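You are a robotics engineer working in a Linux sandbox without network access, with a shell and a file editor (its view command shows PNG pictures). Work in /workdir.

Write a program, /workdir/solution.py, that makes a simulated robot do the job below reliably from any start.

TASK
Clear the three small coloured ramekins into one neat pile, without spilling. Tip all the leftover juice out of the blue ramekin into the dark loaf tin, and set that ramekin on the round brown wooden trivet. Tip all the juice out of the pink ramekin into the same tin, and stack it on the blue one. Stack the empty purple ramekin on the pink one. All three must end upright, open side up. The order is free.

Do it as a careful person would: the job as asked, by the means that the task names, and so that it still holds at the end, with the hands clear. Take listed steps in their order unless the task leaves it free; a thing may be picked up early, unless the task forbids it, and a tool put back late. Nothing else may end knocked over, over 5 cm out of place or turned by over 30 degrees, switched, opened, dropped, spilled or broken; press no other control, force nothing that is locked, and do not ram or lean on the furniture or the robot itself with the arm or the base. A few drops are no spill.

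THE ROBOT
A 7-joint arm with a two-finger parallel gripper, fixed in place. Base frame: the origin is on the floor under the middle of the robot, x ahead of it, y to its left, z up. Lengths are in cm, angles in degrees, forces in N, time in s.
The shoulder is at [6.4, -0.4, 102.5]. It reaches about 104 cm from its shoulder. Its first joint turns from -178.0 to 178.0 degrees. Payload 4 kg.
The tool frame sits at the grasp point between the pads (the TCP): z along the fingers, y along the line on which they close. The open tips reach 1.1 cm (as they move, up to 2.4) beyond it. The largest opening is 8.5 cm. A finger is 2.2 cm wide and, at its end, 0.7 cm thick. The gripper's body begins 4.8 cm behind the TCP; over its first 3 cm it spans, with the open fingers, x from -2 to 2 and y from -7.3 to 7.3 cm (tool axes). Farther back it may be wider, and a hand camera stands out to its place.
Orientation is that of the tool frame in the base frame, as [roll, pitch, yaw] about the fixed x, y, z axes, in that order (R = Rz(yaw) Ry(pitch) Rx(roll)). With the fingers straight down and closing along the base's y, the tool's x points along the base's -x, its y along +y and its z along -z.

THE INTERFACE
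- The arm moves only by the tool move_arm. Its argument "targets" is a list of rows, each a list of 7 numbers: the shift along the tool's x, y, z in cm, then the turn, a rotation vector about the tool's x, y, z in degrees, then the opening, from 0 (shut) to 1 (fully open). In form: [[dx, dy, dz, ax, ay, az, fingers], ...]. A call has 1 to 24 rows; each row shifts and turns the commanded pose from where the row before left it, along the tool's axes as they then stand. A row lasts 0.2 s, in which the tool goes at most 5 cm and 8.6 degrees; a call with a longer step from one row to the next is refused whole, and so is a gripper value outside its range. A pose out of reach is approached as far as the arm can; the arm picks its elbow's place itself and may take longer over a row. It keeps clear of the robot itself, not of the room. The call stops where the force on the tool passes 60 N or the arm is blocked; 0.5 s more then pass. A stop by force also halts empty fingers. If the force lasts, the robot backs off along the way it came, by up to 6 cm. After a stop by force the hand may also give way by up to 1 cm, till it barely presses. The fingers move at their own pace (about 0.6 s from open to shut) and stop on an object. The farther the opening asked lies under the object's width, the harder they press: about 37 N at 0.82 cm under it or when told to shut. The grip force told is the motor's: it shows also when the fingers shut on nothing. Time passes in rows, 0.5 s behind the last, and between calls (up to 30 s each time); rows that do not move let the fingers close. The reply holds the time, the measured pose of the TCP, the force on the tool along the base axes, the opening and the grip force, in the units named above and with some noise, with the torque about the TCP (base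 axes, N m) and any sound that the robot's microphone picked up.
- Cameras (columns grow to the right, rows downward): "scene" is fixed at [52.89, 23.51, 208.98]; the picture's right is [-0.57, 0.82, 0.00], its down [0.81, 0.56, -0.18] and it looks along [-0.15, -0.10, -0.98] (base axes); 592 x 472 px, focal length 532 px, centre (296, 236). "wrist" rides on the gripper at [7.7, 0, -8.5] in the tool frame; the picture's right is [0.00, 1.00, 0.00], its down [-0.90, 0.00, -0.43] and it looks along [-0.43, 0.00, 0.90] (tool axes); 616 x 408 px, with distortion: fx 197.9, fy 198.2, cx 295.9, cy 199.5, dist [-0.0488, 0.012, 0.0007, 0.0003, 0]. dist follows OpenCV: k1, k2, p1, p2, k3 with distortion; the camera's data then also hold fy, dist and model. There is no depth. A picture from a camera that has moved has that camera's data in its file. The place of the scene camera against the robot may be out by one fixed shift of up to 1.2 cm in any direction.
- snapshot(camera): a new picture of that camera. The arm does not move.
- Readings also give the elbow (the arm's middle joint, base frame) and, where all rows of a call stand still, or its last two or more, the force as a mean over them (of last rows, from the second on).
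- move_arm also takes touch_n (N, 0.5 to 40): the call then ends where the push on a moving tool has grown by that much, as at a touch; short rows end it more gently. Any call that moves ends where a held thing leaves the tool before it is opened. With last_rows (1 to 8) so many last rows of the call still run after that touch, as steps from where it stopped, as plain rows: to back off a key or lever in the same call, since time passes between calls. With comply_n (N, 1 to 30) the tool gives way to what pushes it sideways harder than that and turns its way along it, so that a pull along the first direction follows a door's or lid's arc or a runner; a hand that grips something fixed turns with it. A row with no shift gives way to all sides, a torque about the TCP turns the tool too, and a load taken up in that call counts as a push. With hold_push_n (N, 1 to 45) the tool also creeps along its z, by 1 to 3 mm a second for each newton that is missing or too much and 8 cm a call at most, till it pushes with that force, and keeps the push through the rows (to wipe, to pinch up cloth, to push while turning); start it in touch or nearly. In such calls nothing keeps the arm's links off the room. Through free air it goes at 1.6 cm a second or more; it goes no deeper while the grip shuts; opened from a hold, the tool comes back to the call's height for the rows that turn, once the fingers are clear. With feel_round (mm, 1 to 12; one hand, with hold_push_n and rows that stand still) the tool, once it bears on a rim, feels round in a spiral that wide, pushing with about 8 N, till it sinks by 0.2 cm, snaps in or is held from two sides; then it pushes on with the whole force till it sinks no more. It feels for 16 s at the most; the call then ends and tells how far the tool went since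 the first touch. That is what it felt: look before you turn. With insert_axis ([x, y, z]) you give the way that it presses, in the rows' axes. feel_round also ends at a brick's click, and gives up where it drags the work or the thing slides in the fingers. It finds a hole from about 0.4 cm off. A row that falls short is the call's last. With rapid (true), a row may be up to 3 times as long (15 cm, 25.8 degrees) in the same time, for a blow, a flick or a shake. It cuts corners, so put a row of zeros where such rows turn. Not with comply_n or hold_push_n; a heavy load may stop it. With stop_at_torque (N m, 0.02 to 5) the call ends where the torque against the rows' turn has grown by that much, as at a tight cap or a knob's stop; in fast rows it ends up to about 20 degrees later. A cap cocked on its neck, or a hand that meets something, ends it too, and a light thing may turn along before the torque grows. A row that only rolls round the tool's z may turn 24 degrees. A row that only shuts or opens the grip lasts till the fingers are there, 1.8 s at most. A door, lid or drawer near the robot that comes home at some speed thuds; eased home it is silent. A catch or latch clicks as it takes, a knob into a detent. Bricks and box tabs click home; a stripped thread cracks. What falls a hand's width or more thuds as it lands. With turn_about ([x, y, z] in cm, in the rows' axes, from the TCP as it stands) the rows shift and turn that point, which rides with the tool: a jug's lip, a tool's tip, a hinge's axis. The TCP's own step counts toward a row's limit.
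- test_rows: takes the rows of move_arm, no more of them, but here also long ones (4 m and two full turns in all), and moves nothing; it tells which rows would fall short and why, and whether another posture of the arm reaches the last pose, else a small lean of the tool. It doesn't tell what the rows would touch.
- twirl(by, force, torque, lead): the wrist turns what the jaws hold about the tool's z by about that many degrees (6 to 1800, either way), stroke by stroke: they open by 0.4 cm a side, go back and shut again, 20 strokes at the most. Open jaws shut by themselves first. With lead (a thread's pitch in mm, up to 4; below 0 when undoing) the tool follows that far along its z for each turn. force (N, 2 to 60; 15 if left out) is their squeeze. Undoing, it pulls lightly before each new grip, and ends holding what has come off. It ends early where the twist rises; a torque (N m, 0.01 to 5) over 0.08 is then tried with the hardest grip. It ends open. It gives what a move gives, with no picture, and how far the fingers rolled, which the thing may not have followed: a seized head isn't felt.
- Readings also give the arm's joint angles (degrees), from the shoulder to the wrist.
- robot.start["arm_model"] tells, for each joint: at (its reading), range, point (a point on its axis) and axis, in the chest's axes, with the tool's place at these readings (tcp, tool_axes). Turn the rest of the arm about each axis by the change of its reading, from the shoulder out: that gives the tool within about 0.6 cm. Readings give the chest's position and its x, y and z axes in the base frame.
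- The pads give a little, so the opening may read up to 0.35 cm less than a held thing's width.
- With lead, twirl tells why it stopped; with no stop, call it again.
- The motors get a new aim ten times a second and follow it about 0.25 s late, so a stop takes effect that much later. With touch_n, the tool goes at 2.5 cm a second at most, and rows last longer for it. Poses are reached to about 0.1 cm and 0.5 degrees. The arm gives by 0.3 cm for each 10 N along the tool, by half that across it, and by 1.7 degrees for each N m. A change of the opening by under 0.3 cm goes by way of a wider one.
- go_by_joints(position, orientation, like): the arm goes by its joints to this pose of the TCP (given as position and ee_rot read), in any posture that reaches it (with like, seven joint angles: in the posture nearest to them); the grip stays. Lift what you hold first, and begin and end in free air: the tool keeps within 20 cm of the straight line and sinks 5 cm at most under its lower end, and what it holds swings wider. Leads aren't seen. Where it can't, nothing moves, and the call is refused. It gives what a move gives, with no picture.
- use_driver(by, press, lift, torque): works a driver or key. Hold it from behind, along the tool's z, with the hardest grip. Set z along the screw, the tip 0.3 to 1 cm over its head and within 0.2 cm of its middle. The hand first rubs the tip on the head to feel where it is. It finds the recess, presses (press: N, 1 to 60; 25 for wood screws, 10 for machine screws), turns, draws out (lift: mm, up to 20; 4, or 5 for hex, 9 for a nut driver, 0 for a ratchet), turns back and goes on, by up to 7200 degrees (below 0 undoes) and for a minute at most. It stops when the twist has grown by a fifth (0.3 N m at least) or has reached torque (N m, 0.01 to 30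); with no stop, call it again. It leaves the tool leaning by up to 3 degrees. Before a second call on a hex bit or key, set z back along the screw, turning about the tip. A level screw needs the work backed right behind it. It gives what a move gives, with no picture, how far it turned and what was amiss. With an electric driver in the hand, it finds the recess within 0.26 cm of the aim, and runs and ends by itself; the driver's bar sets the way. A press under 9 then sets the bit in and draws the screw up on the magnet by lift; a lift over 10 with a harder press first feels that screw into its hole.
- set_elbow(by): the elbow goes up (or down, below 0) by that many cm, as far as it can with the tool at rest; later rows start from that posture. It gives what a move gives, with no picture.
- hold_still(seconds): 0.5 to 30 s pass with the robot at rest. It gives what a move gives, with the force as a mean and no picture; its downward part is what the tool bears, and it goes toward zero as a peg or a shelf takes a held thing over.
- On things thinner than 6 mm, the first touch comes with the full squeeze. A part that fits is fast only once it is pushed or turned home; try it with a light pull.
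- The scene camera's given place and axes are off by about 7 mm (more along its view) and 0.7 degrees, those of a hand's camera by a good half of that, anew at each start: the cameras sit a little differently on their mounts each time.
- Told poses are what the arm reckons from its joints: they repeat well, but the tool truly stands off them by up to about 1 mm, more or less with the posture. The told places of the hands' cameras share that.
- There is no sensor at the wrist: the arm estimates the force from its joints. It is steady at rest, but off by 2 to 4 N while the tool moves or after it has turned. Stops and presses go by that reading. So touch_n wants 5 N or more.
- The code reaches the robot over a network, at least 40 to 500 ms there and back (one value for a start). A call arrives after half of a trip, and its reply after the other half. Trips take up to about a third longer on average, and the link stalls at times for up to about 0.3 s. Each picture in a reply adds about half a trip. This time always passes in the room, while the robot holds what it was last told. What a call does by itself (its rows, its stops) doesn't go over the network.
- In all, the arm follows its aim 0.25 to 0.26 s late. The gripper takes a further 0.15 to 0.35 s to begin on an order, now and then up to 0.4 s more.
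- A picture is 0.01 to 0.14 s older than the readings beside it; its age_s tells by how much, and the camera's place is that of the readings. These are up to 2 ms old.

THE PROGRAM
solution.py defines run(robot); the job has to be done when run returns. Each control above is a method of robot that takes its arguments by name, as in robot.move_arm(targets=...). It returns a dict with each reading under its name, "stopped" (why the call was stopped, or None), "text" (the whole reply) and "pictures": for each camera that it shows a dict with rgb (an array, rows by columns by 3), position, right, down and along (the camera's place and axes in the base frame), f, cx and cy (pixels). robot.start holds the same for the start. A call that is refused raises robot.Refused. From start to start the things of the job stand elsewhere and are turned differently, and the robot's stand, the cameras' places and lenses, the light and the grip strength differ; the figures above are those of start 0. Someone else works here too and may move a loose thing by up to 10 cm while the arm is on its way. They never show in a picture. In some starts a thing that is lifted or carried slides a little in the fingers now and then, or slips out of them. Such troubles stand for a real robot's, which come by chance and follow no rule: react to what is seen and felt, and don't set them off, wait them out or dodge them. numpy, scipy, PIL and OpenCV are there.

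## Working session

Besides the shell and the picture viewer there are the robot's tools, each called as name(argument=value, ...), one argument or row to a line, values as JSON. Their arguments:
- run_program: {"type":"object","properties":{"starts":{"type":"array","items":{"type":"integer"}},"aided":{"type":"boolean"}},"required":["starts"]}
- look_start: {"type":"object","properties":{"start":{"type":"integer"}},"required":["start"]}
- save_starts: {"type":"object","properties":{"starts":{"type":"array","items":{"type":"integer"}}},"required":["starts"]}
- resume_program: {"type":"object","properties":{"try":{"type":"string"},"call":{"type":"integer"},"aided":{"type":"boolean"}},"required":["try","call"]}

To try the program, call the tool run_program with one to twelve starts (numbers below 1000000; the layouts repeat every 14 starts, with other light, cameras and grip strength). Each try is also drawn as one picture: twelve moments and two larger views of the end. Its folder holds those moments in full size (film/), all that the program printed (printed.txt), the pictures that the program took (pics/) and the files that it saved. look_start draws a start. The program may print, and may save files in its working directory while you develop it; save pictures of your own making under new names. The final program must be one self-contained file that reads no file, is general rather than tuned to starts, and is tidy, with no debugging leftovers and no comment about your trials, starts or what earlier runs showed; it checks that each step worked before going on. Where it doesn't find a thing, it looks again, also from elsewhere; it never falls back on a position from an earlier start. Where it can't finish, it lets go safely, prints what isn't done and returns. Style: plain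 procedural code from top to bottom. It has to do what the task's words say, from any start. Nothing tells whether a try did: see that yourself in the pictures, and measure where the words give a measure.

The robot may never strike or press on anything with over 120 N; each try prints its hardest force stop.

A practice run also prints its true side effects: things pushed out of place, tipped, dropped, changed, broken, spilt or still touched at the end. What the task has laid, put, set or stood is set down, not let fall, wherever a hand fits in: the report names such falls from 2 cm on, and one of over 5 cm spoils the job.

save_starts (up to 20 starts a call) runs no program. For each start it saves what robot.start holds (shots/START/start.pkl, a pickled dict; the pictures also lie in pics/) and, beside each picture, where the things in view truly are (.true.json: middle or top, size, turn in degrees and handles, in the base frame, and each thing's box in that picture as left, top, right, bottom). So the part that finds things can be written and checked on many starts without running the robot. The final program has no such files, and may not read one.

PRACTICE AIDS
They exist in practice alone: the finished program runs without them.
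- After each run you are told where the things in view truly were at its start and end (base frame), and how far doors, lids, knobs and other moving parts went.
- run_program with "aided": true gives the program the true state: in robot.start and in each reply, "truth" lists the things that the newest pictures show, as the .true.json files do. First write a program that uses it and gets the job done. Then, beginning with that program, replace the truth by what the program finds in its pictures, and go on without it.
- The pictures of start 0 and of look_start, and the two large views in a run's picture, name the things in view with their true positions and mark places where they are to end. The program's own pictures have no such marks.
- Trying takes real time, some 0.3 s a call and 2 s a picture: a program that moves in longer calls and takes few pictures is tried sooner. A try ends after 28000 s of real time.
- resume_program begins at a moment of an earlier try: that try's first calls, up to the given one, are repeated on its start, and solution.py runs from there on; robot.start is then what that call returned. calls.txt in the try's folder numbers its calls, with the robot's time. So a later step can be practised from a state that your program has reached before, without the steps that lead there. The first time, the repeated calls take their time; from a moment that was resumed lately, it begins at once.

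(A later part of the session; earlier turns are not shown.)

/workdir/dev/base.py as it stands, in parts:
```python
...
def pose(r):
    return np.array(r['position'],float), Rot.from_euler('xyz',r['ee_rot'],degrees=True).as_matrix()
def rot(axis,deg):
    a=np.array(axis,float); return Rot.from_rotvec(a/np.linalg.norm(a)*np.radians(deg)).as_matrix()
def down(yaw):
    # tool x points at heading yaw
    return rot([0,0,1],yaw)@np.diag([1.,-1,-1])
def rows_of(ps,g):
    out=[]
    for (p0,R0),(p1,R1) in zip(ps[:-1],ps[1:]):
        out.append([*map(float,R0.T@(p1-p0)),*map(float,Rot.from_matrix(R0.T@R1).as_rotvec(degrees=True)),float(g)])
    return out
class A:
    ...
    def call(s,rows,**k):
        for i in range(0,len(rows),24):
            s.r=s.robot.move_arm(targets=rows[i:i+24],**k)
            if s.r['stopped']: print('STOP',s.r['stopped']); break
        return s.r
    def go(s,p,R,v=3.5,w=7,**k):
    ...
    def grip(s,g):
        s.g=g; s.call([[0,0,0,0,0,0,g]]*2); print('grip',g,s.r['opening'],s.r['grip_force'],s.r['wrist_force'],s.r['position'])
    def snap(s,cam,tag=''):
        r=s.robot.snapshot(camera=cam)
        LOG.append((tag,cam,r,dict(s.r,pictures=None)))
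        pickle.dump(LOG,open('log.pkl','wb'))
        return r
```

View /workdir/pics/z.png

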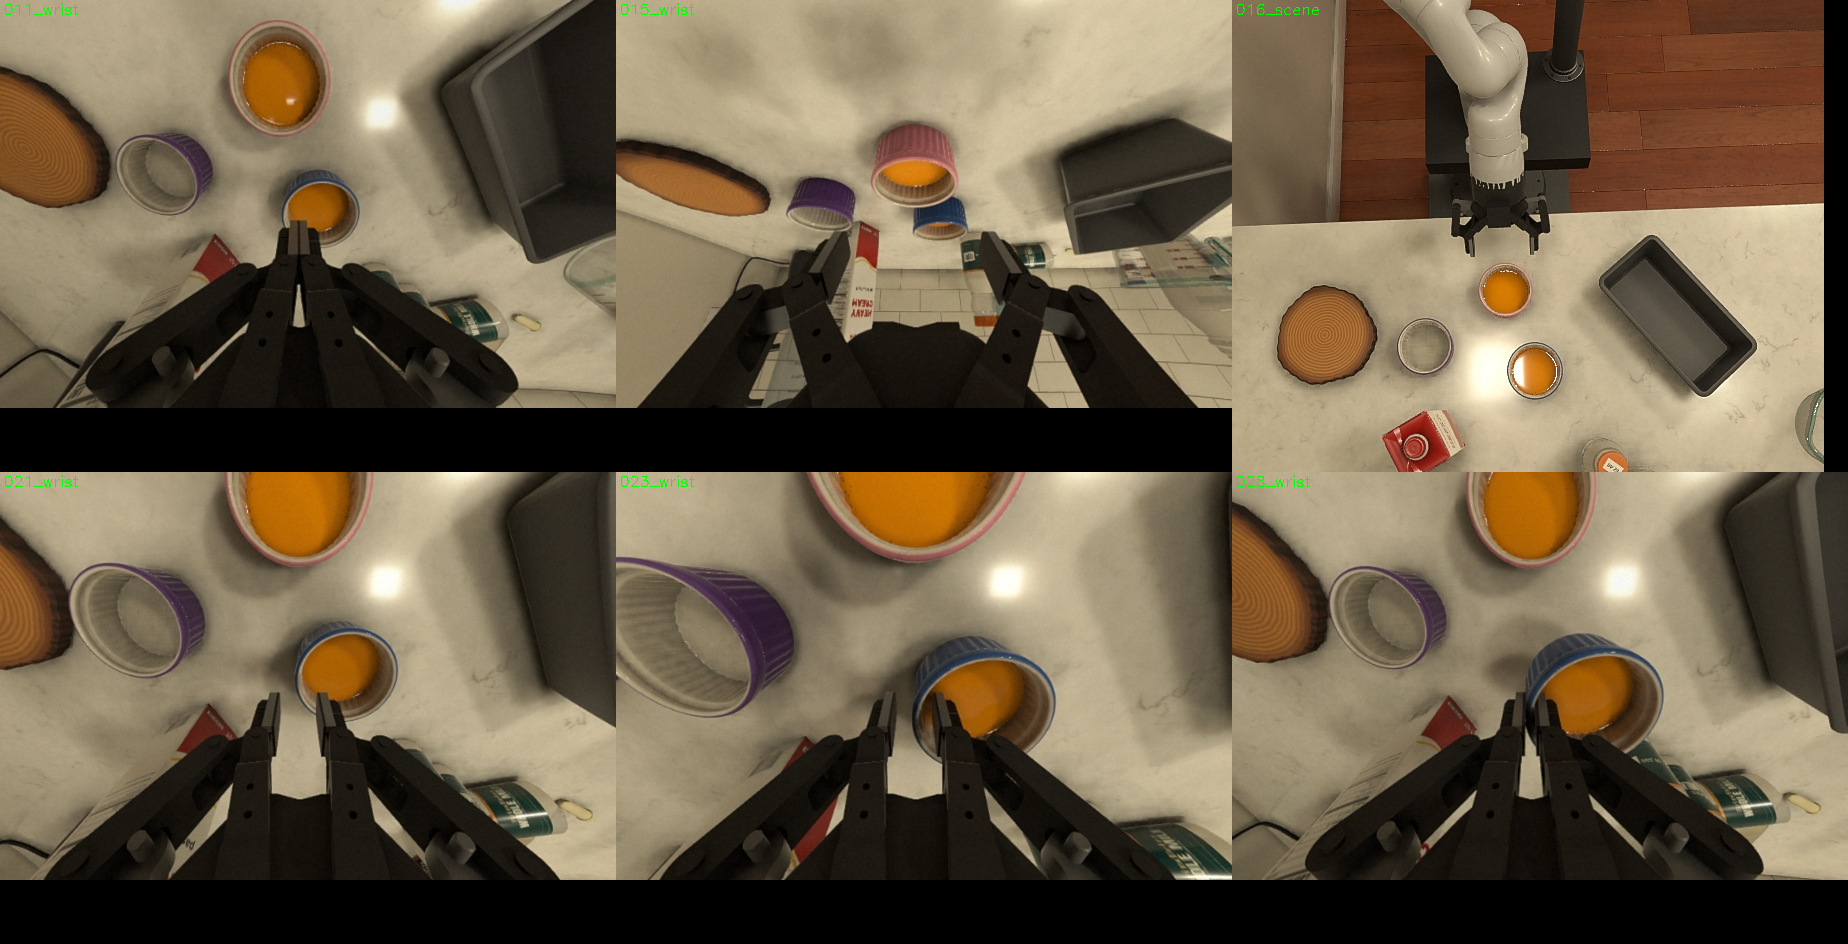

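```bash
cd /workdir; cat > dev/e2.py <<'EOF'
def cups(r):
    return [(t['centre'],t['tilt'],t['foot_top_z']) for t in r['truth'] if t['name']=='ramekin']
def grasp(a,c,yaw,lean=4):
    R=down(yaw); out=R[:,1]
    R=rot(np.cross([0,0,1],out),lean)@R
    p=c+out*4.15+np.array([0,0,0.5])
    a.g=0.3
    a.go(p+[0,0,8],R); a.snap('wrist','pre')
    a.go(p,R,v=1.5); a.grip(0)
    r=a.snap('wrist','gripped'); print(cups(r))
    a.go(p+[0,0,9],R,v=1.5)
    r=a.snap('wrist','lifted'); print(cups(r))
    return R.T@(c-p), R.T@down(yaw)
def tool_for(hold,c,Rc):
    R=Rc@hold[1].T
    return c-R@hold[0],R
def pour(a,hold,tin,yaw,steps):
    Rc0=down(yaw); u=-Rc0[:,1]; ax=np.cross([0,0,1],u)
    def at(th):
        Rc=rot(ax,th)@Rc0
        L=np.array([tin[0],tin[1],99.5+4.6*max(0,np.cos(np.radians(th)))+max(0,th-100)*0.55])
        return tool_for(hold,L+Rc[:,1]*4.4,Rc)
    a.go(*at(0),v=2.5)
    th=0
    for t in steps:
        n=int(np.ceil(abs(t-th)/(3 if t>th else 6)))
        ps=[pose(a.r)]+[at(x) for x in np.linspace(th,t,n+1)[1:]]
        a.call(rows_of(ps,0)); th=t
        r=a.snap('wrist',f'pour{t}'); print(t,cups(r),a.r['joint angles'],a.r['elbow'],np.round(pose(a.r)[0]-ps[-1][0],2),a.r.get('sound'))
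        if t>=100: a.snap('scene',f'pour{t}')
def place(a,hold,c,yaw,drop):
    p,R=tool_for(hold,c,down(yaw))
    a.go(*tool_for(hold,np.array([c[0],c[1],max(c[2]+3,104)]),down(yaw)))
    a.go(p+[0,0,2],R); r=a.snap('wrist','above'); print(cups(r))
    cc=min(cups(r),key=lambda q:np.linalg.norm(np.array(q[0])-c-[0,0,-0.3]))
    p[:2]+=c[:2]-np.array(cc[0][:2])
    a.go(p+[0,0,1],R)
    a.go(p-[0,0,drop],R,v=0.25,touch_n=6); print(a.r['position'])
    r=a.snap('wrist','touch'); print(cups(r))
    a.grip(0.25)
    a.go(pose(a.r)[0]+[0,0,6],R,v=1.5)
    r=a.snap('wrist','placed'); print(cups(r))
def run(robot):
    a=A(robot)
    tin=[52.5,30.7]; tv=np.array([53,-27,92.8])
    h=grasp(a,np.array([60.4,7.6,95.6]),180)
    pour(a,h,tin,170,[20,40,60,75,85,92,100,110,0])
    place(a,h,tv+[0,0,4.6],180,1)
    h=grasp(a,np.array([47.1,3.3,95.6]),180)
    pour(a,h,tin,170,[100,0])
    place(a,h,tv+[0,0,9.2],180,3.5)
    a.go([55,-10,112],down(180))
    h=grasp(a,np.array([55.8,-10,95.6]),180)
    place(a,h,tv+[0,0,13.5],180,3.5)
    a.go([45,-20,112],rot([0,1,0],-35)@down(180)); a.snap('wrist','side')
    a.go([58,5,125],rot([0,1,0],-35)@down(180))
    a.go([65,5,125],rot([0,1,0],-90)@down(180)); a.snap('scene','hand1')
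    a.go([65,5,125],rot([1,0,0],-90)@rot([0,1,0],-90)@down(180)); a.snap('scene','hand2')
EOF
cat dev/base.py dev/e2.py > solution.py
```

```text
(no output)
```

run_program(
  starts=[5],
  aided=true,
)

```text
start 5: the program crashed; ended at 13 s after 9 calls; force stops 0; side effects: ramekin is still touched; picture: runs/003_start5/film.png
truly, at the start (base frame, cm): ramekin middle [60.4, 7.6, 93.3], turned 60.0 degrees; loaf tin middle [52.5, 30.7, 94.5], turned 39.0 degrees; wood slice trivet top [53.0, -27.0, 92.8], turned -90.0 degrees; ramekin middle [47.1, 3.3, 93.3], turned -107.0 degrees; ramekin middle [55.8, -10.0, 93.3], turned -115.0 degrees; lid middle [70.3, -8.5, 114.1], turned -152.0 degrees; orange bottle cap middle [74.3, 17.3, 108.5], turned 178.0 degrees; cream carton middle [70.3, -8.5, 102.6], turned -152.0 degrees
truly, at the end (base frame, cm): ramekin middle [58.1, 16.4, 102.0], turned 58.0 degrees; loaf tin middle [52.5, 30.7, 94.5], turned 39.0 degrees; wood slice trivet top [53.0, -27.0, 92.8], turned -90.0 degrees; ramekin middle [47.1, 3.3, 93.3], turned -107.0 degrees; ramekin middle [55.8, -10.0, 93.3], turned -115.0 degrees; orange bottle cap middle [74.3, 17.3, 108.5], turned 178.0 degrees; small milk bottle middle [74.3, 17.3, 100.0], turned 178.0 degrees; small milk bottle middle [79.0, 23.3, 100.0], turned -128.0 degrees; small milk bottle middle [83.7, 30.3, 94.1], turned -165.0 degrees; cream carton middle [70.3, -8.5, 102.6], turned -152.0 degrees; lid middle [70.3, -8.5, 114.1], turned -152.0 degrees; glass measuring jug middle [70.7, 57.7, 96.8], turned -78.0 degrees; latex finger cot middle [86.6, 50.1, 91.6], turned -28.0 degrees
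truly, parts that move: top right drawer unit drawer slides from 0 (shut) to 475 (open) mm: 0 at the start, 0 to 0 on the way, 0 at the end
go [ 60.4   11.75 104.1 ] err [-0.02  0.01 -0.02] 0.33 F [0.1, -0.8, -0.1] [0.27, -0.06, -0.01] op 2.56 0.0 [166.9, -47.2, 115.0, 58.0, 44.9, 98.2, 142.8] t 3.1
go [60.4  11.75 96.1 ] err [-0.01 -0.03  0.  ] 0.41 F [0.6, 0.3, 0.1] [0.36, 0.16, -0.09] op 2.56 0.2 [164.0, -50.4, 116.2, 70.0, 47.3, 86.5, 137.6] t 5.6
grip 0 0.68 39.6 [0.3, 0.5, -0.2] [60.41, 11.77, 96.09]
[([60.4, 7.5, 93.3], 0, [91.0, 95.6]), ([47.1, 3.3, 93.3], 0, [91.0, 95.6]), ([55.8, -10.0, 93.3], 0, [91.0, 95.6])]
go [ 60.4   11.75 105.1 ] err [0.01 0.06 0.05] 0.41 F [0.9, 0.5, -2.8] [0.24, 0.09, -0.18] op 0.68 39.9 [167.4, -47.0, 114.4, 56.3, 45.4, 99.7, 143.7] t 9.7
[([60.5, 7.6, 102.3], 1, [100.0, 104.7]), ([47.1, 3.3, 93.3], 0, [91.0, 95.6]), ([55.8, -10.0, 93.3], 0, [91.0, 95.6])]
go [ 53.98  39.12 104.6 ] err [  4.27 -18.55   0.18] 6.91 F [1.3, -0.1, -3.8] [0.4, 0.02, -0.14] op 0.68 39.8 [175.2, -58.2, 89.2, 54.6, 65.5, 111.4, 123.2] t 12.4
Traceback (most recent call last):
  File "solution.py", line 87, in run
    pour(a,h,tin,170,[20,40,60,75,85,92,100,110,0])
    ~~~~^^^^^^^^^^^^^^^^^^^^^^^^^^^^^^^^^^^^^^^^^^^
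  File "solution.py", line 68, in pour
    a.call(rows_of(ps,0)); th=t
    ~~~~~~^^^^^^^^^^^^^^^
  File "solution.py", line 21, in call
    s.r=s.robot.move_arm(targets=rows[i:i+24],**k)
        ~~~~~~~~~~~~~~~~^^^^^^^^^^^^^^^^^^^^^^^^^^
Refused: row 1 steps farther than a row can; nothing moved
```

```bash
cd /workdir; cat > dev/kin.py <<'EOF'
import numpy as np, pickle
from scipy.spatial.transform import Rotation as Rot
from scipy.optimize import least_squares
from base import rot, down
S=pickle.load(open('/workdir/shots/0/start.pkl','rb'))
M=S['arm_model']; CH=np.array(S['chest position'])
def fk(q,M=M):
    R=np.eye(3); t=np.zeros(3); pts=[]; axs=[]
    for i in range(7):
        p=np.array(M['point'][i])+CH; a=np.array(M['axis'][i])
        pts.append(R@p+t); axs.append(R@a)
        Ri=rot(a,q[i]-M['at'][i]); t=R@(p-Ri@p)+t; R=R@Ri
    return R@(np.array(M['tcp'])+CH)+t, R@np.array(M['tool_axes']).T, np.array(pts), np.array(axs)
def step(q,p,R,it=30,w=None):
    q=np.array(q,float)
    for _ in range(it):
        p1,R1,pts,axs=fk(q)
        e=np.r_[(p-p1)/30,Rot.from_matrix(R@R1.T).as_rotvec()]
        J=np.vstack([np.cross(axs,p1-pts).T/30,axs.T])
        if w is not None: J=J*w
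        dq=J.T@np.linalg.solve(J@J.T+1e-4*np.eye(6),e)
        dq*=min(1,0.3/np.abs(dq).max()) if np.abs(dq).max()>0 else 1
        q+=np.degrees(dq)*(1 if w is None else w)
        if np.abs(e).max()<1e-4: break
    return q
EOF
cd dev; python3 -c "
from kin import *
np.set_printoptions(precision=1,suppress=True,linewidth=200)
print(fk(np.zeros(7))[:3])
print(fk([150.9, -49.4, 113.4, 73.0, 44.6, 84.2, 147.1])[:3])
w=np.array([1,1,0,1,1,1,1.])
for tin in [(43,41.7),(64,20),(43.2,28.9),(66,32.7),(52.7,17.5),(43,18)]:
  az=np.degrees(np.arctan2(tin[1]+.4,tin[0]-6.4))
  for d in [-150,-120,-105,-90,90,120]:
    for side in [1,-1]:
      h=az+d; u=np.array([np.cos(np.radians(h)),np.sin(np.radians(h)),0])
      yaw=h+90*side; R0=down(yaw); ax=np.cross([0,0,1],u)
      q=np.array([az,20,0,70,0,90,0.]); q[6]=((yaw-az+180)%360-180)
      out=[]
      for th in range(0,111,10):
        R=rot(ax,th-4)@R0; L=np.array([*tin,102.]); p=L-rot(ax,th)@u*8.6
        q=step(q,p,R,w=w)
        if th in (0,110): out.append(q.copy())
      print(tin,d,side,out[0],out[1],fk(q)[2][5])
"

```

```text
(array([  6. ,   0.1, 206.9]), array([[-1.,  0., -0.],
       [-0., -1.,  0.],
       [-0.,  0.,  1.]]), array([[  6. ,   0. ,  89.6],
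       [  6. ,  -0.5, 102.5],
       [  6. ,  -1.2, 123.5],
       [  6. ,  -0.5, 144.6],
       [  6. ,   0.1, 165.4],
       [  6. ,   0.1, 176. ],
       [  6. ,   0.1, 192.7]]))
(array([60.5,  3.2, 96.7]), array([[-1.,  0.,  0.],
       [ 0.,  1., -0.],
       [-0., -0., -1.]]), array([[  6. ,   0. ,  89.6],
       [  6.3,   0.5, 102.5],
       [ 20.5,  -6.7, 116.2],
       [ 34.3, -14.1, 130.3],
       [ 51.5,  -2.5, 128.7],
       [ 60.4,   3.3, 127.7],
       [ 60.4,   3.3, 110.9]]))
(43, 41.7) -150 1 [ 53.1  54.9   0.   23.8   1.8 104.9 -63.7] [  17.2   43.8    0.   130.6 -119.5  103.3   85. ] [ 36.7   9.6 101.5]
(43, 41.7) -150 -1 [ 53.1  54.9   0.   23.7   1.8 105.  116.3] [  17.2   43.8    0.   130.6 -119.5  103.3  265. ] [ 36.7   9.6 101.6]
(43, 41.7) -120 1 [ 57.   46.1   0.   41.6   3.2  94.7 -37.8] [ 12.6  51.5   0.   98.2 -92.8 107.   58.4] [ 53.6  10.8 101.5]
(43, 41.7) -120 -1 [ 57.   46.1   0.   41.6   3.2  94.7 142.2] [ 12.6  51.5   0.   98.2 -92.8 107.  238.4] [ 53.6  10.8 101.5]
(43, 41.7) -105 1 [ 58.4  41.6   0.   50.4   3.6  89.7 -24.5] [ 14.7  58.3   0.   79.  -87.1 114.7  45.1] [ 61.3  14.6 101.5]
(43, 41.7) -105 -1 [ 58.4  41.6   0.   50.4   3.6  89.7 155.5] [ 14.7  58.3   0.   79.  -87.1 114.7 225.1] [ 61.3  14.6 101.5]
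(43, 41.7) -90 1 [ 59.2  37.1   0.   58.6   4.   85.  -10.6] [ 18.1  67.    0.   56.7 -86.9 124.3  30.2] [ 67.7  20.3 101.5]
(43, 41.7) -90 -1 [  59.2   37.1    0.    58.6    4.    85.  -190.6] [  18.1   66.9    0.    56.7  -86.9  124.3 -149.8] [ 67.7  20.2 101.5]
(43, 41.7) 90 1 [  37.4   37.4    0.    58.1   -3.9   85.3 -168. ] [  78.9   66.2    0.    58.4   86.9  123.4 -211.3] [ 18.3  63.2 101.6]
(43, 41.7) 90 -1 [37.4 37.5  0.  58.  -3.9 85.3 12. ] [ 78.9  66.2   0.   58.4  86.9 123.4 -31.3] [ 18.3  63.2 101.6]
(43, 41.7) 120 1 [  39.7   46.5    0.    41.    -3.1   95.1 -140.9] [  84.1   51.1    0.    99.4   93.7  106.4 -239.2] [ 10.9  48.  101.6]
(43, 41.7) 120 -1 [39.7 46.5  0.  40.9 -3.1 95.1 39.1] [ 84.1  51.1   0.   99.4  93.7 106.4 -59.2] [ 10.9  48.  101.6]
(64, 20) -150 1 [ 23.3  66.2   0.    1.3   1.8 115.8 -63.1] [  -7.7   45.2    0.   121.6 -125.2   98.6   78.8] [ 42.8  -4.8 101.5]
(64, 20) -150 -1 [ 23.3  66.2   0.    1.3   1.8 115.8 116.9] [  -7.7   45.2    0.   121.6 -125.2   98.6  258.8] [ 42.8  -4.8 101.6]
(64, 20) -120 1 [ 26.9  66.2   0.   -1.1   3.6 117.3 -35.8] [ -13.2  127.     0.   -87.8 -102.3   79.4  -50. ] [ 58.1 -12.1 101.5]
(64, 20) -120 -1 [ 26.9  71.8   0.  -14.3   3.8 124.8 144.7] [ -13.2  127.     0.   -87.8 -102.3   79.4  129.9] [ 58.1 -12.1 101.5]
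(64, 20) -105 1 [ 28.1  53.8   0.   26.1   3.7 101.7 -22.9] [-11.8  63.2   0.   66.3 -92.6 112.6  36.6] [ 66.6 -12.6 101.5]
(64, 20) -105 -1 [ 28.2  53.8   0.   26.1   3.7 101.7 157.1] [-11.8  63.1   0.   66.3 -92.5 112.6 216.6] [ 66.6 -12.6 101.5]
(64, 20) -90 1 [28.9 47.1  0.  39.8  4.  93.8 -9.1] [ -9.   75.    0.   37.3 -95.5 121.9  16.6] [ 74.9 -10.8 101.5]
(64, 20) -90 -1 [  28.9   47.1    0.    39.8    4.    93.8 -189.1] [  -9.    74.9    0.    37.3  -95.5  121.9 -163.4] [ 74.9 -10.8 101.5]
(64, 20) 90 1 [   9.    47.4    0.    39.1   -3.9   94.2 -169.7] [  47.1   74.     0.    39.5   95.1  121.2 -198.1] [ 53.1  50.8 101.6]
(64, 20) 90 -1 [ 9.  47.4  0.  39.  -3.9 94.3 10.3] [ 47.1  74.    0.   39.4  95.1 121.2 -18. ] [ 53.1  50.8 101.6]
(64, 20) 120 1 [  11.    64.7    0.     2.3   -3.4  115.4 -142.9] [  51.1   54.6    0.    89.1   98.4  103.8 -232.4] [ 39.1  41.2 101.6]
(64, 20) 120 -1 [ 11.   64.8   0.    2.1  -3.4 115.5  37.1] [ 51.1  54.5   0.   89.1  98.4 103.8 -52.3] [ 39.1  41.2 101.6]
(43.2, 28.9) -150 1 [ 43.3  37.    0.   58.8   1.7  87.8 -64.9] [  -3.7   44.     0.   143.3 -105.7  108.1   97.3] [ 31.2  -1.5 101.5]
(43.2, 28.9) -150 -1 [ 43.3  37.    0.   58.8   1.7  87.8 115.1] [  -3.7   44.     0.   143.3 -105.7  108.1  277.3] [ 31.2  -1.5 101.6]
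(43.2, 28.9) -120 1 [ 47.8  31.9   0.   67.9   3.1  82.8 -39.8] [ -4.8  47.5   0.  111.8 -83.3 109.7  68.5] [ 48.   -3.4 101.5]
(43.2, 28.9) -120 -1 [ 47.9  31.9   0.   67.9   3.1  82.8 140.2] [ -4.8  47.4   0.  111.8 -83.3 109.7 248.5] [ 48.   -3.4 101.6]
(43.2, 28.9) -105 1 [ 49.5  28.5   0.   73.5   3.7  79.7 -26.7] [ -1.4  52.5   0.   95.1 -77.5 116.7  57.1] [ 56.2  -1.1 101.5]
(43.2, 28.9) -105 -1 [ 49.5  28.5   0.   73.5   3.7  79.7 153.3] [ -1.4  52.5   0.   95.1 -77.5 116.7 237.1] [ 56.2  -1.1 101.5]
(43.2, 28.9) -90 1 [ 50.6  24.9   0.   79.4   4.   76.6 -13. ] [  3.2  58.7   0.   77.7 -74.8 125.6  46.3] [ 63.6   3.3 101.5]
(43.2, 28.9) -90 -1 [  50.6   24.9    0.    79.4    4.    76.6 -193. ] [   3.2   58.7    0.    77.7  -74.8  125.6 -133.7] [ 63.5   3.3 101.5]
(43.2, 28.9) 90 1 [  24.9   25.2    0.    78.9   -4.    76.9 -165.4] [  72.7   58.1    0.    79.2   75.2  124.7 -227. ] [ 22.8  54.5 101.6]
(43.2, 28.9) 90 -1 [24.8 25.3  0.  78.8 -4.  76.9 14.6] [ 72.7  58.1   0.   79.2  75.2 124.7 -47. ] [ 22.8  54.5 101.6]
(43.2, 28.9) 120 1 [  27.7   32.1    0.    67.4   -3.    83.1 -138.8] [  80.5   47.1    0.   113.1   84.3  109.1 -249.5] [ 12.8  40.9 101.5]
(43.2, 28.9) 120 -1 [27.7 32.2  0.  67.4 -3.  83.1 41.2] [ 80.5  47.1   0.  113.1  84.3 109.1 -69.4] [ 12.8  40.9 101.6]
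(66, 32.7) -150 1 [ 32.5  67.8   0.    1.2   1.6 113.5 -62.9] [   6.1   48.1    0.   109.3 -129.8   91.9   72.2] [ 49.2   4.7 101.5]
(66, 32.7) -150 -1 [ 32.5  67.8   0.    1.2   1.6 113.5 117.1] [   6.1   48.1    0.   109.3 -129.8   91.9  252.1] [ 49.2   4.7 101.6]
(66, 32.7) -120 1 [ 35.7  67.1   0.    1.2   3.  113.3 -35.6] [  -0.1   60.5    0.    73.  -102.3  100.3   42.6] [ 65.4   0.  101.5]
(66, 32.7) -120 -1 [ 35.7  67.1   0.    1.2   3.  113.3 144.4] [  -0.1   60.5    0.    73.  -102.3  100.3  222.6] [ 65.4   0.  101.5]
(66, 32.7) -105 1 [ 36.8  66.5   0.    1.2   3.6 113.3 -21.4] [   0.8  110.     0.   -45.3 -110.2   94.7  -28. ] [ 73.9   1.  101.5]
(66, 32.7) -105 -1 [ 36.8  66.5   0.    1.2   3.6 113.3 158.5] [   0.8  110.     0.   -45.3 -110.2   94.7  152. ] [ 73.9   1.  101.5]
(66, 32.7) -90 1 [ 37.4  65.4   0.    2.1   4.1 113.   -6.8] [   3.    89.9    0.     2.1 -107.7  116.6   -6.4] [ 79.4   4.  101.5]
(66, 32.7) -90 -1 [  37.4   65.4    0.     2.1    4.1  113.  -186.9] [   3.    89.9    0.     2.1 -107.7  116.6 -186.4] [ 79.4   3.9 101.5]
(66, 32.7) 90 1 [  19.5   65.4    0.     2.1   -4.1  113.  -172. ] [  54.2   89.8    0.     2.1  107.5  115.5 -174. ] [ 48.9  59.7 101.5]
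(66, 32.7) 90 -1 [ 19.5  65.4   0.    2.1  -4.1 113.    8. ] [ 54.2  89.8   0.    2.1 107.5 115.5   6. ] [ 48.9  59.7 101.6]
(66, 32.7) 120 1 [  21.3   67.2    0.     1.2   -3.   113.3 -143.3] [  57.1   60.     0.    74.3  102.9   99.7 -223.4] [ 38.   49.5 101.6]
(66, 32.7) 120 -1 [ 21.3  67.2   0.    1.2  -3.  113.3  36.7] [ 57.1  60.    0.   74.2 102.9  99.7 -43.4] [ 38.   49.5 101.6]
(52.7, 17.5) -150 1 [ 25.7  41.6   0.   50.3   1.7  91.7 -64.6] [ -17.1   43.6    0.   139.5 -110.9  107.1   93. ] [ 32.2  -7.9 101.5]
(52.7, 17.5) -150 -1 [ 25.7  41.6   0.   50.2   1.7  91.7 115.4] [ -17.1   43.6    0.   139.5 -110.9  107.1  273. ] [ 32.2  -7.9 101.6]
(52.7, 17.5) -120 1 [ 30.   36.    0.   60.7   3.1  85.9 -39.2] [-19.7  48.6   0.  107.8 -86.7 109.   65.4] [ 47.7 -14.8 101.5]
(52.7, 17.5) -120 -1 [ 30.1  36.    0.   60.7   3.1  85.9 140.8] [-19.7  48.6   0.  107.8 -86.7 109.  245.4] [ 47.6 -14.8 101.5]
(52.7, 17.5) -105 1 [ 31.6  32.4   0.   67.    3.6  82.4 -26. ] [-16.8  54.2   0.   90.4 -80.7 116.2  53.4] [ 56.2 -15.  101.5]
(52.7, 17.5) -105 -1 [ 31.6  32.4   0.   67.    3.6  82.4 154. ] [-16.8  54.1   0.   90.4 -80.7 116.2 233.4] [ 56.2 -15.  101.5]
(52.7, 17.5) -90 1 [ 32.6  28.6   0.   73.4   4.   78.8 -12.2] [-12.6  61.    0.   71.8 -78.6 125.4  41.5] [ 64.5 -13.  101.5]
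(52.7, 17.5) -90 -1 [  32.6   28.6    0.    73.4    4.    78.8 -192.3] [ -12.6   61.     0.    71.8  -78.6  125.4 -138.5] [ 64.5 -13.  101.5]
(52.7, 17.5) 90 1 [   8.2   28.9    0.    72.9   -4.    79.1 -166.3] [  53.9   60.4    0.    73.2   78.9  124.5 -222.3] [ 40.9  48.  101.6]
(52.7, 17.5) 90 -1 [ 8.2 28.9  0.  72.9 -4.  79.1 13.7] [ 53.9  60.4   0.   73.1  78.9 124.5 -42.3] [ 40.9  48.  101.6]
(52.7, 17.5) 120 1 [  10.9   36.2    0.    60.3   -3.1   86.1 -139.5] [  60.7   48.2    0.   108.9   87.6  108.4 -246.2] [ 27.3  38.  101.6]
(52.7, 17.5) 120 -1 [10.9 36.2  0.  60.2 -3.1 86.1 40.5] [ 60.7  48.2   0.  108.9  87.6 108.4 -66.1] [ 27.3  38.  101.6]
(43, 18) -150 1 [ 32.   28.3   0.   73.9   1.7  81.4 -65.6] [-26.4  46.2   0.  150.8 -91.8 107.3 107.7] [ 25.   -9.3 101.5]
(43, 18) -150 -1 [ 32.   28.3   0.   73.9   1.7  81.5 114.4] [-26.4  46.1   0.  150.9 -91.8 107.3 287.7] [ 25.   -9.3 101.6]
(43, 18) -120 1 [ 37.2  23.8   0.   81.2   3.1  77.7 -41.3] [-22.8  45.5   0.  119.8 -75.1 110.4  75.2] [ 41.1 -14.6 101.5]
(43, 18) -120 -1 [ 37.2  23.8   0.   81.2   3.1  77.7 138.7] [-22.8  45.5   0.  119.8 -75.1 110.4 255.2] [ 41.1 -14.6 101.6]
(43, 18) -105 1 [ 39.2  20.7   0.   85.8   3.7  75.3 -28.5] [-18.   49.5   0.  104.5 -69.8 117.1  64.7] [ 49.6 -14.  101.5]
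(43, 18) -105 -1 [ 39.2  20.7   0.   85.8   3.7  75.3 151.5] [-18.   49.5   0.  104.5 -69.8 117.1 244.7] [ 49.6 -14.  101.5]
(43, 18) -90 1 [ 40.5  17.3   0.   90.8   4.1  72.9 -15. ] [-12.4  54.5   0.   89.2 -66.4 125.5  55.7] [ 57.7 -11.2 101.5]
(43, 18) -90 -1 [  40.5   17.3    0.    90.8    4.1   72.9 -195. ] [ -12.4   54.5    0.    89.2  -66.4  125.5 -124.3] [ 57.7 -11.2 101.5]
(43, 18) 90 1 [  11.2   17.6    0.    90.3   -4.    73.1 -163.3] [  64.6   54.     0.    90.6   67.   124.5 -236.3] [ 28.3  47.2 101.6]
(43, 18) 90 -1 [11.1 17.7  0.  90.3 -4.  73.1 16.7] [ 64.6  54.    0.   90.6  67.  124.5 -56.3] [ 28.3  47.2 101.6]
(43, 18) 120 1 [  14.6   24.     0.    80.7   -3.    77.9 -137.2] [  74.8   45.2    0.   121.2   76.1  109.8 -256.2] [ 15.7  36.  101.5]
(43, 18) 120 -1 [14.6 24.1  0.  80.7 -3.  77.9 42.8] [ 74.8  45.2   0.  121.1  76.1 109.8 -76.2] [ 15.7  36.  101.6]
```

```bash
cd /workdir; cat > dev/e2.py <<'EOF'
def cups(r):
    return [(t['centre'],t['tilt'],t['foot_top_z']) for t in r['truth'] if t['name']=='ramekin']
AL=25
def az(p): return np.degrees(np.arctan2(p[1],p[0]-6))
def hand(yaw,side,lean=4):
    # side=+1: pinch on the left of the cup
    Z=rot([0,0,1],yaw)
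    return Z@rot([1,0,0],-side*lean)@rot([0,1,0],-AL)@np.diag([1.,-1,-1]), Z
def grasp(a,c,yaw,side=1):
    R,Z=hand(yaw,side)
    p=c+Z@np.array([-0.45,side*4.15,0.5])
    a.g=0.3
    a.go(p+[0,0,12],R); a.snap('wrist','pre')
    a.go(p+[0,0,4],R); a.snap('wrist','pre2')
    a.go(p,R,v=1.5); a.snap('wrist','open'); a.grip(0)
    r=a.snap('wrist','gripped'); print(cups(r))
    a.go(p+[0,0,9],R,v=1.5)
    r=a.snap('wrist','lifted'); print(cups(r))
    return R.T@(c-p), R.T@Z
def tool_for(hold,c,Rc):
    R=Rc@hold[1].T
    return c-R@hold[0],R
def pour(a,hold,tin,yaw,steps):
    Rc0=rot([0,0,1],yaw); u=-Rc0[:,1]; ax=np.cross([0,0,1],u)
    def at(th):
        Rc=rot(ax,th)@Rc0
        L=np.array([tin[0],tin[1],99.5+4.6*max(0,np.cos(np.radians(th)))+max(0,th-100)*0.55])
        return tool_for(hold,L+Rc[:,1]*4.4,Rc)
    a.go(*at(0),v=2.5)
    a.snap('wrist','overtin')
    th=0
    for t in steps:
        n=int(np.ceil(abs(t-th)/(3 if t>th else 6)))
        ps=[pose(a.r)]+[at(x) for x in np.linspace(th,t,n+1)[1:]]
        a.call(rows_of(ps,0)); th=t
        r=a.snap('wrist',f'pour{t}'); print(t,cups(r)[:1],a.r['joint angles'],a.r['elbow'],np.round(pose(a.r)[0]-ps[-1][0],2),a.r.get('sound'))
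        if t>=100: a.snap('scene',f'pour{t}')
def place(a,hold,c,yaw,drop):
    Z=rot([0,0,1],yaw)
    p,R=tool_for(hold,c,Z)
    a.go(*tool_for(hold,np.array([c[0],c[1],max(c[2]+3,104)]),Z))
    a.go(p+[0,0,2],R); r=a.snap('wrist','above'); print(cups(r))
    cc=min(cups(r),key=lambda q:np.linalg.norm(np.array(q[0])-c-[0,0,-0.3]))
    p[:2]+=c[:2]-np.array(cc[0][:2])
    a.go(p+[0,0,1],R)
    a.go(p-[0,0,drop],R,v=0.25,touch_n=6); print(a.r['position'])
    r=a.snap('wrist','touch'); print(cups(r))
    a.grip(0.25)
    a.go(pose(a.r)[0]+[0,0,6],R,v=1.5)
    r=a.snap('wrist','placed'); print(cups(r))
def run(robot):
    a=A(robot)
    R,_=hand(0,1,0)
    a.r=robot.go_by_joints(position=[48,5,123],orientation=list(Rot.from_matrix(R).as_euler('xyz',degrees=True)),like=[5,0,0,100,0,55,0]); print(a.r['text'])
    a.snap('wrist','survey')
    tin=[52.5,30.7]; tv=np.array([53,-27,92.8])
    h=grasp(a,np.array([60.4,7.6,95.6]),5)
    pour(a,h,tin,az(tin)-5,[20,40,60,75,85,92,100,110,0])
    place(a,h,tv+[0,0,4.6],-30,1)
    h=grasp(a,np.array([47.1,3.3,95.6]),5)
    pour(a,h,tin,az(tin)-5,[100,0])
    place(a,h,tv+[0,0,9.2],-30,3.5)
    a.go([55,-10,112],hand(0,1)[0])
    h=grasp(a,np.array([55.8,-10,95.6]),-10)
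    place(a,h,tv+[0,0,13.5],-30,3.5)
    a.go([40,-20,112],rot([0,0,1],-30)@rot([0,1,0],-70)@down(0)); a.snap('wrist','side')
    a.go([58,5,125],rot([0,1,0],-45)@down(0))
    a.go([68,5,125],rot([0,1,0],-90)@down(0)); a.snap('scene','hand1')
    a.go([68,5,125],rot([1,0,0],-90)@rot([0,1,0],-90)@down(0)); a.snap('scene','hand2')
EOF
cat dev/base.py dev/e2.py > solution.py
```

```text
(no output)
```

run_program(
  starts=[5],
  aided=true,
)

```text
start 5: the program ran to its end; ended at 147 s after 97 calls; force stops 0; side effects: none; picture: runs/004_start5/film.png
truly, at the start (base frame, cm): ramekin middle [60.4, 7.6, 93.3], turned 60.0 degrees; loaf tin middle [52.5, 30.7, 94.5], turned 39.0 degrees; wood slice trivet top [53.0, -27.0, 92.8], turned -90.0 degrees; ramekin middle [47.1, 3.3, 93.3], turned -107.0 degrees; ramekin middle [55.8, -10.0, 93.3], turned -115.0 degrees; lid middle [70.3, -8.5, 114.1], turned -152.0 degrees; orange bottle cap middle [74.3, 17.3, 108.5], turned 178.0 degrees; cream carton middle [70.3, -8.5, 102.6], turned -152.0 degrees
truly, at the end (base frame, cm): ramekin middle [53.0, -27.1, 95.1], turned 26.0 degrees; loaf tin middle [52.5, 30.7, 94.5], turned 39.0 degrees; ramekin middle [53.0, -27.0, 99.7], turned -143.0 degrees; ramekin middle [53.0, -27.2, 104.3], turned -133.0 degrees; lid middle [70.3, -8.5, 114.1], turned -152.0 degrees; orange bottle cap middle [74.3, 17.3, 108.5], turned 178.0 degrees; cream carton middle [70.3, -8.5, 102.6], turned -152.0 degrees; orange bottle cap middle [79.0, 23.3, 108.5], turned -128.0 degrees; small milk bottle middle [74.3, 17.3, 100.0], turned 178.0 degrees; small milk bottle middle [79.0, 23.3, 100.0], turned -128.0 degrees; blender speed dial middle [89.1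, -22.4, 101.2], turned to 0.0 degrees (shut 0.0, open 170.0); sealed sugar pouch middle [94.3, 29.7, 103.3], turned -132.0 degrees
truly, parts that move: blender speed dial turns from 0 (shut) to 170 (open) degrees: 0 at the start, 0 to 0 on the way, 0 at the end
 -9.5] t 112.2
grip 0 0.68 39.7 [-0.2, -1.3, -0.1] [56.13, -5.83, 96.14]
[([53.0, -27.1, 95.1], 0, [92.8, 97.4]), ([53.0, -27.0, 99.7], 0, [97.4, 102.0]), ([55.9, -10.1, 93.4], 2, [90.9, 95.9])]
go [ 56.08  -5.83 105.1 ] err [-0.05  0.05  0.04] 0.18 F [0.9, -1.5, -1.9] [0.33, -0.1, 0.03] op 0.68 39.9 [6.8, 10.8, 11.2, 99.2, 6.0, 45.9, -8.5] t 117.0
[([53.0, -27.1, 95.1], 0, [92.8, 97.4]), ([53.0, -27.0, 99.7], 0, [97.4, 102.0]), ([55.8, -10.1, 102.5], 2, [99.9, 105.0])]
go [ 54.69 -23.18 109.8 ] err [ 0.01 -0.09 -0.11] 0.16 F [0.8, -0.3, -1.6] [0.22, 0.08, -0.26] op 0.68 40.2 [-6.8, 14.2, 19.4, 86.7, 1.4, 55.3, -5.1] t 119.5
go [ 54.69 -23.18 108.8 ] err [0.02 0.09 0.05] 0.21 F [0.8, 0.3, -1.6] [0.28, -0.12, -0.1] op 0.68 40.3 [-6.4, 14.3, 19.4, 88.2, 1.8, 53.6, -5.6] t 120.4
[([53.0, -27.1, 95.1], 0, [92.8, 97.4]), ([53.0, -27.0, 99.7], 0, [97.4, 102.0]), ([53.0, -27.1, 106.2], 2, [103.7, 108.7])]
go [ 54.69 -23.08 107.8 ] err [-0.04 -0.02 -0.01] 0.14 F [0.2, -0.7, -1.7] [0.39, -0.14, -0.23] op 0.68 39.4 [-6.5, 14.5, 19.3, 89.8, 1.7, 51.7, -5.7] t 121.7
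STOP stopped in row 9: the force on the tool changed by as much as was asked; the commanded pose now lies on the row's line, as far along as the tool got
go [ 54.69 -23.08 103.3 ] err [-0.02  0.01  3.72] 0.41 F [-0.2, 0.0, -1.1] [-0.02, -0.15, 0.18] op 0.68 39.5 [-6.4, 14.7, 19.3, 91.3, 2.0, 49.9, -6.0] t 124.3
[54.67, -23.07, 107.02]
[([53.0, -27.1, 95.1], 0, [92.8, 97.4]), ([53.0, -27.0, 99.7], 0, [97.4, 102.0]), ([53.0, -27.1, 104.3], 2, [101.8, 106.9])]
grip 0.25 2.12 0.2 [-0.3, 0.3, -1.0] [54.67, -23.08, 107.02]
go [ 54.67 -23.08 113.02] err [0.04 0.03 0.05] 0.26 F [0.6, 0.5, -0.6] [0.04, -0.04, 0.09] op 2.12 0.1 [-6.9, 13.6, 19.3, 81.1, 1.5, 61.6, -4.9] t 128.2
[([53.0, -27.1, 95.1], 0, [92.8, 97.4]), ([53.0, -27.0, 99.7], 0, [97.4, 102.0]), ([53.0, -27.2, 104.3], 0, [102.0, 106.6])]
go [ 40. -20. 112.] err [ 0.42 -0.2   0.03] 1.63 F [-1.3, -0.8, -0.7] [0.11, 0.06, 0.15] op 2.12 0.1 [-120.8, 39.3, -132.9, 145.0, 108.5, 57.1, -103.6] t 134.9
go [ 58.   5. 125.] err [ 0.03  0.1  -0.03] 0.57 F [-0.6, -0.6, -1.4] [0.19, -0.09, 0.3] op 2.12 0.0 [-64.0, 18.7, -99.2, 84.9, 45.1, 61.0, -38.3] t 138.6
go [ 68.   5. 125.] err [-0.01 -0.03  0.06] 0.28 F [-1.3, -0.2, -0.2] [0.02, 0.12, 0.2] op 2.12 0.0 [-112.3, -35.8, -87.4, 117.0, 29.8, -45.0, -61.1] t 141.8
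go [ 68.   5. 125.] err [0.04 0.02 0.02] 0.25 F [-1.6, 2.6, 0.5] [0.23, -0.01, -0.47] op 2.12 0.0 [-119.7, -63.5, -63.7, 117.1, 39.5, -66.0, -9.5] t 146.4
```

```bash
cd /workdir; cut -c1-210 runs/004_start5/printed.txt | head -62; ls runs/004_start5/pics/*.png | xargs -n1 basename | tr '\n' ' '
```

```text
time: 8.6
position: [47.98, 4.99, 123.03]
ee_rot: [-180.0, -25.1, 0.0]
wrist_force: [-1.0, -2.5, -1.9]
wrist_torque: [0.61, -0.01, 0.2]
opening: 8.52
grip_force: 0.0
joint angles: [21.7, -2.3, 11.4, 80.3, 4.9, 77.4, -10.3]
elbow: [4.71, -1.09, 144.49]
chest position: [0.0, -0.0, 102.49]
chest axes: [[1.0, 0.0, 0.0], [0.0, 1.0, 0.0], [0.0, 0.0, 1.0]]
go [ 59.59  11.69 108.1 ] err [ 0.03  0.06 -0.09] 0.31 F [-1.0, -3.1, -1.4] [0.63, -0.09, 0.39] op 2.52 0.2 [23.4, 16.1, 8.8, 86.6, 6.6, 53.9, -12.5] t 11.2
go [ 59.59  11.69 100.1 ] err [ 0.02 -0.08  0.08] 0.32 F [-1.1, -2.5, -2.7] [0.65, -0.27, 0.15] op 2.52 0.1 [23.9, 19.5, 9.2, 97.1, 8.4, 39.8, -15.3] t 12.9
go [59.59 11.69 96.1 ] err [-0.06 -0.   -0.08] 0.28 F [-0.1, -3.7, -1.9] [0.45, -0.05, 0.13] op 2.52 0.1 [24.2, 22.3, 9.6, 101.5, 9.0, 32.8, -16.8] t 14.8
grip 0 0.72 39.6 [-0.9, -3.0, -2.0] [59.5, 11.74, 96.08]
[([60.4, 7.5, 93.3], 0, [91.0, 95.6]), ([47.1, 3.3, 93.3], 0, [91.0, 95.6]), ([55.8, -10.0, 93.3], 0, [91.0, 95.6])]
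go [ 59.59  11.69 105.1 ] err [0.05 0.02 0.07] 0.4 F [-1.1, -3.4, -5.0] [0.79, -0.06, -0.01] op 0.72 40.3 [22.9, 16.9, 8.2, 90.9, 7.2, 48.5, -12.9] t 19.3
[([60.6, 7.5, 102.3], 0, [100.0, 104.7]), ([47.1, 3.3, 93.3], 0, [91.0, 95.6]), ([55.8, -10.0, 93.3], 0, [91.0, 95.6])]
go [ 48.03  38.   104.6 ] err [ 0.09  0.06 -0.07] 0.44 F [-1.4, -3.9, -5.5] [0.88, -0.24, 0.12] op 0.72 40.0 [47.1, 20.8, -1.6, 86.3, 15.5, 51.7, -26.7] t 23.4
20 [([50.3, 34.9, 103.2], 19, [99.0, 107.5])] [28.0, 17.0, -9.8, 89.0, -10.4, 47.3, -6.5] [17.01, 5.21, 142.7] [-0.01 -0.07  0.03] None
40 [([50.4, 34.9, 104.0], 40, [98.3, 109.8])] [8.0, 19.0, -17.8, 92.2, -38.7, 50.4, 16.6] [19.5, 1.31, 142.29] [ 0.02  0.05 -0.06] None
60 [([50.8, 34.3, 104.5], 59, [98.0, 111.0])] [-5.2, 25.9, -20.8, 95.3, -59.5, 59.9, 34.4] [23.99, -2.2, 140.39] [ 0.05 -0.02  0.03] None
75 [([51.2, 33.6, 104.3], 74, [97.7, 110.9])] [-12.6, 34.8, -23.7, 96.7, -68.4, 67.9, 43.0] [29.09, -5.82, 137.2] [ 0.04 -0.01 -0.04] None
85 [([51.4, 32.9, 104.0], 84, [97.7, 110.4])] [-16.2, 41.0, -25.3, 98.0, -72.9, 72.2, 47.4] [32.1, -8.2, 134.4] [-0.04 -0.04 -0.  ] None
92 [([51.7, 32.5, 103.9], 91, [97.7, 110.1])] [-17.9, 46.2, -26.4, 97.4, -74.6, 75.9, 49.0] [34.6, -9.92, 131.79] [ 0.01 -0.01 -0.01] None
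100 [([52.0, 32.0, 104.2], 99, [97.7, 110.6])] [-19.5, 51.7, -27.8, 97.2, -76.8, 79.7, 50.5] [36.8, -11.51, 128.81] [0.   0.07 0.02] None
110 [([52.4, 31.2, 109.8], 109, [103.2, 116.4])] [-21.9, 52.9, -31.1, 96.5, -80.8, 84.8, 46.3] [36.68, -13.01, 128.08] [-0.01 -0.04  0.01] None
0 [([50.5, 34.6, 101.8], 1, [99.5, 104.2])] [47.4, 20.6, -1.0, 86.4, 15.1, 51.6, -26.2] [16.39, 10.49, 141.89] [0.04 0.06 0.04] None
go [ 54.69 -23.18 104.5 ] err [-0.13 -0.04  0.14] 0.35 F [-1.9, -2.7, -3.5] [0.81, -0.19, -0.04] op 0.72 39.8 [0.3, 16.3, 28.7, 94.5, -2.9, 46.2, -2.1] t 51.9
go [ 54.69 -23.18  99.9 ] err [0.02 0.06 0.03] 0.24 F [-1.2, -2.5, -3.6] [0.57, -0.12, 0.06] op 0.72 40.0 [-1.2, 19.2, 27.1, 99.8, -5.0, 38.3, -0.4] t 53.0
[([53.1, -27.1, 97.2], 1, [94.8, 99.5]), ([47.1, 3.3, 93.3], 0, [91.0, 95.6]), ([55.8, -10.0, 93.3], 0, [91.0, 95.6])]
go [ 54.59 -23.08  98.9 ] err [-0.01 -0.07 -0.03] 0.24 F [-0.7, -3.0, -2.8] [0.78, -0.07, 0.2] op 0.72 39.7 [-1.6, 19.7, 26.8, 101.2, -5.4, 36.4, -0.1] t 54.2
STOP stopped in row 9: the force on the tool changed by as much as was asked; the commanded pose now lies on the row's line, as far along as the tool got
go [ 54.59 -23.08  96.9 ] err [ 0.05 -0.01  1.02] 0.36 F [-0.9, 0.2, -0.4] [0.12, 0.11, 0.08] op 0.72 40.0 [-1.1, 20.5, 27.0, 102.3, -5.1, 34.5, -1.1] t 56.8
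[54.64, -23.09, 97.92]
[([53.0, -27.1, 95.2], 1, [92.8, 97.6]), ([47.1, 3.3, 93.3], 0, [91.0, 95.6]), ([55.8, -10.0, 93.3], 0, [91.0, 95.6])]
grip 0.25 2.16 0.1 [-0.4, 0.3, -0.4] [54.64, -23.09, 97.92]
go [ 54.64 -23.09 103.92] err [-0.08 -0.04 -0.01] 0.27 F [-0.3, 0.7, -1.1] [-0.08, 0.13, -0.01] op 2.16 0.1 [-0.4, 16.6, 27.9, 95.4, -3.2, 45.1, -1.9] t 60.6
[([53.0, -27.1, 95.1], 0, [92.8, 97.4]), ([47.1, 3.3, 93.3], 0, [91.0, 95.6]), ([55.8, -10.0, 93.3], 0, [91.0, 95.6])]
go [ 46.29   7.39 108.1 ] err [-0.07 -0.01  0.06] 0.32 F [0.2, 0.0, -1.1] [-0.02, 0.11, -0.05] op 2.56 0.0 [24.3, -3.1, 7.2, 108.5, 11.7, 51.1, -16.3] t 64.1
go [ 46.29   7.39 100.1 ] err [-0.04 -0.   -0.01] 0.41 F [0.1, -0.1, 0.1] [0.1, 0.27, -0.1] op 2.56 0.1 [23.5, 2.0, 7.2, 119.5, 13.9, 35.7, -20.4] t 65.8
go [46.29  7.39 96.1 ] err [ 0.05  0.01 -0.02] 0.25 F [-1.3, -0.7, -0.7] [0.01, 0.08, 0.0] op 2.56 0.1 [23.4, 5.7, 7.6, 124.5, 16.5, 26.7, -23.2] t 67.6
grip 0 0.72 40.0 [-1.1, 0.1, -0.8] [46.33, 7.44, 96.06]
[([53.0, -27.1, 95.1], 0, [92.8, 97.4]), ([47.1, 3.3, 93.3], 1, [91.0, 95.7]), ([55.8, -10.0, 93.3], 0, [91.0, 95.6])]
go [ 46.29   7.39 105.1 ] err [0.03 0.03 0.1 ] 0.22 F [0.0, -0.9, -3.2] [0.29, 0.16, 0.0] op 0.72 40.2 [23.1, -1.5, 6.4, 112.7, 12.2, 45.5, -17.5] t 72.6
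[([53.0, -27.1, 95.1], 0, [92.8, 97.4]), ([47.1, 3.2, 102.5], 1, [100.0, 104.9]), ([55.8, -10.0, 93.3], 0, [91.0, 95.6])]
go [ 48.03  38.   104.6 ] err [ 0.1  -0.05 -0.17] 0.29 F [0.9, -0.3, -4.2] [0.22, 0.29, -0.17] op 0.72 40.2 [44.6, 20.8, -5.3, 86.8, 18.0, 51.5, -28.7] t 76.9
100 [([53.0, -27.1, 95.1], 0, [92.8, 97.4])] [-23.9, 54.2, -35.5, 97.0, -72.9, 74.5, 49.3] [36.7, -14.42, 127.4] [ 0.   -0.01  0.04] None
0 [([53.0, -27.1, 95.1], 0, [92.8, 97.4])] [44.3, 20.6, -5.6, 86.7, 17.7, 51.5, -28.1] [16.89, 9.89, 141.9] [0.01 0.05 0.06] None
go [ 54.69 -23.18 105.5 ] err [-0.16  0.    0.16] 0.52 F [0.8, 0.9, -2.7] [-0.02, 0.15, -0.18] op 0.72 39.8 [-4.4, 15.3, 22.0, 93.2, 1.0, 47.6, -5.3] t 96.2
go [ 54.69 -23.18 104.5 ] err [ 0.   -0.01  0.04] 0.32 F [0.4, 0.5, -2.0] [-0.03, 0.06, -0.1] op 0.72 39.8 [-5.0, 16.3, 21.7, 93.8, 0.1, 46.7, -4.7] t 97.1
[([53.0, -27.1, 95.1], 0, [92.8, 97.4]), ([52.9, -27.1, 101.9], 2, [99.5, 104.3]), ([55.8, -10.0, 93.3], 0, [91.0, 95.6])]
go [ 54.79 -23.08 103.5 ] err [-0.09 -0.04 -0.05] 0.33 F [-0.8, 0.5, -3.1] [-0.05, 0.15, -0.01] op 0.72 39.4 [-5.5, 16.6, 21.3, 95.5, -0.6, 44.3, -4.0] t 98.4
STOP stopped in row 10: the force on the tool changed by as much as was asked; the commanded pose now lies on the row's line, as far along as the tool got
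go [ 54.79 -23.08  99.  ] err [ 0.04 -0.02  3.45] 0.43 F [-0.1, -0.5, 1.3] [0.38, -0.04, 0.01] op 0.72 39.6 [-5.6, 17.2, 21.1, 96.6, -0.8, 42.6, -4.0] t 101.2
[54.83, -23.1, 102.45]
[([53.0, -27.1, 95.1], 0, [92.8, 97.4]), ([53.0, -27.0, 99.8], 1, [97.4, 102.2]), ([55.8, -10.0, 93.3], 0, [91.0, 95.6])]
grip 0.25 2.16 0.0 [0.2, -0.8, 1.1] [54.83, -23.1, 102.45]
go [ 54.83 -23.1  108.45] err [-0.03  0.06  0.03] 0.42 F [0.0, 1.0, -0.2] [0.16, -0.35, -0.16] op 2.16 0.0 [-4.6, 14.7, 21.7, 88.4, 1.0, 53.4, -4.8] t 105.0
[([53.0, -27.1, 95.1], 0, [92.8, 97.4]), ([53.0, -27.0, 99.7], 0, [97.4, 102.0]), ([55.8, -10.0, 93.3], 0, [91.0, 95.6])]
go [ 55. -10. 112.] err [ 0.03 -0.01  0.03] 0.31 F [-0.3, 0.0, 0.9] [-0.04, -0.02, 0.13] op 2.16 0.2 [-2.2, 7.5, 12.3, 90.4, -4.6, 57.0, 16.3] t 107.2
go [ 56.08  -5.83 108.1 ] err [-0.02  0.03 -0.09] 0.09 F [1.1, -0.3, -0.4] [0.14, -0.16, 0.01] op 2.56 0.1 [6.9, 9.6, 11.5, 95.2, 5.5, 50.9, -7.7] t 108.6
000_scene.png 000_wrist.png 003_wrist.png 005_wrist.png 007_wrist.png 010_wrist.png 012_wrist.png 014_wrist.png 017_wrist.png 019_wrist.png 021_wrist.png 024_wrist.png 026_wrist.png 029_wrist.png 031_wrist.png 033_wrist.png 034_scene.png 036_wrist.png 037_scene.png 039_wrist.png 044_wrist.png 047_wrist.png 051_wrist.png 054_wrist.png 056_wrist.png 058_wrist.png 061_wrist.png 063_wrist.png 066_wrist.png 070_wrist.png 071_scene.png 073_wrist.png 077_wrist.png 080_wrist.png 084_wrist.png 088_wrist.png 090_wrist.png 092_wrist.png 095_wrist.png 097_wrist.png 101_wrist.png 104_wrist.png 108_wrist.png 111_wrist.png 114_scene.png 116_scene.png 
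```

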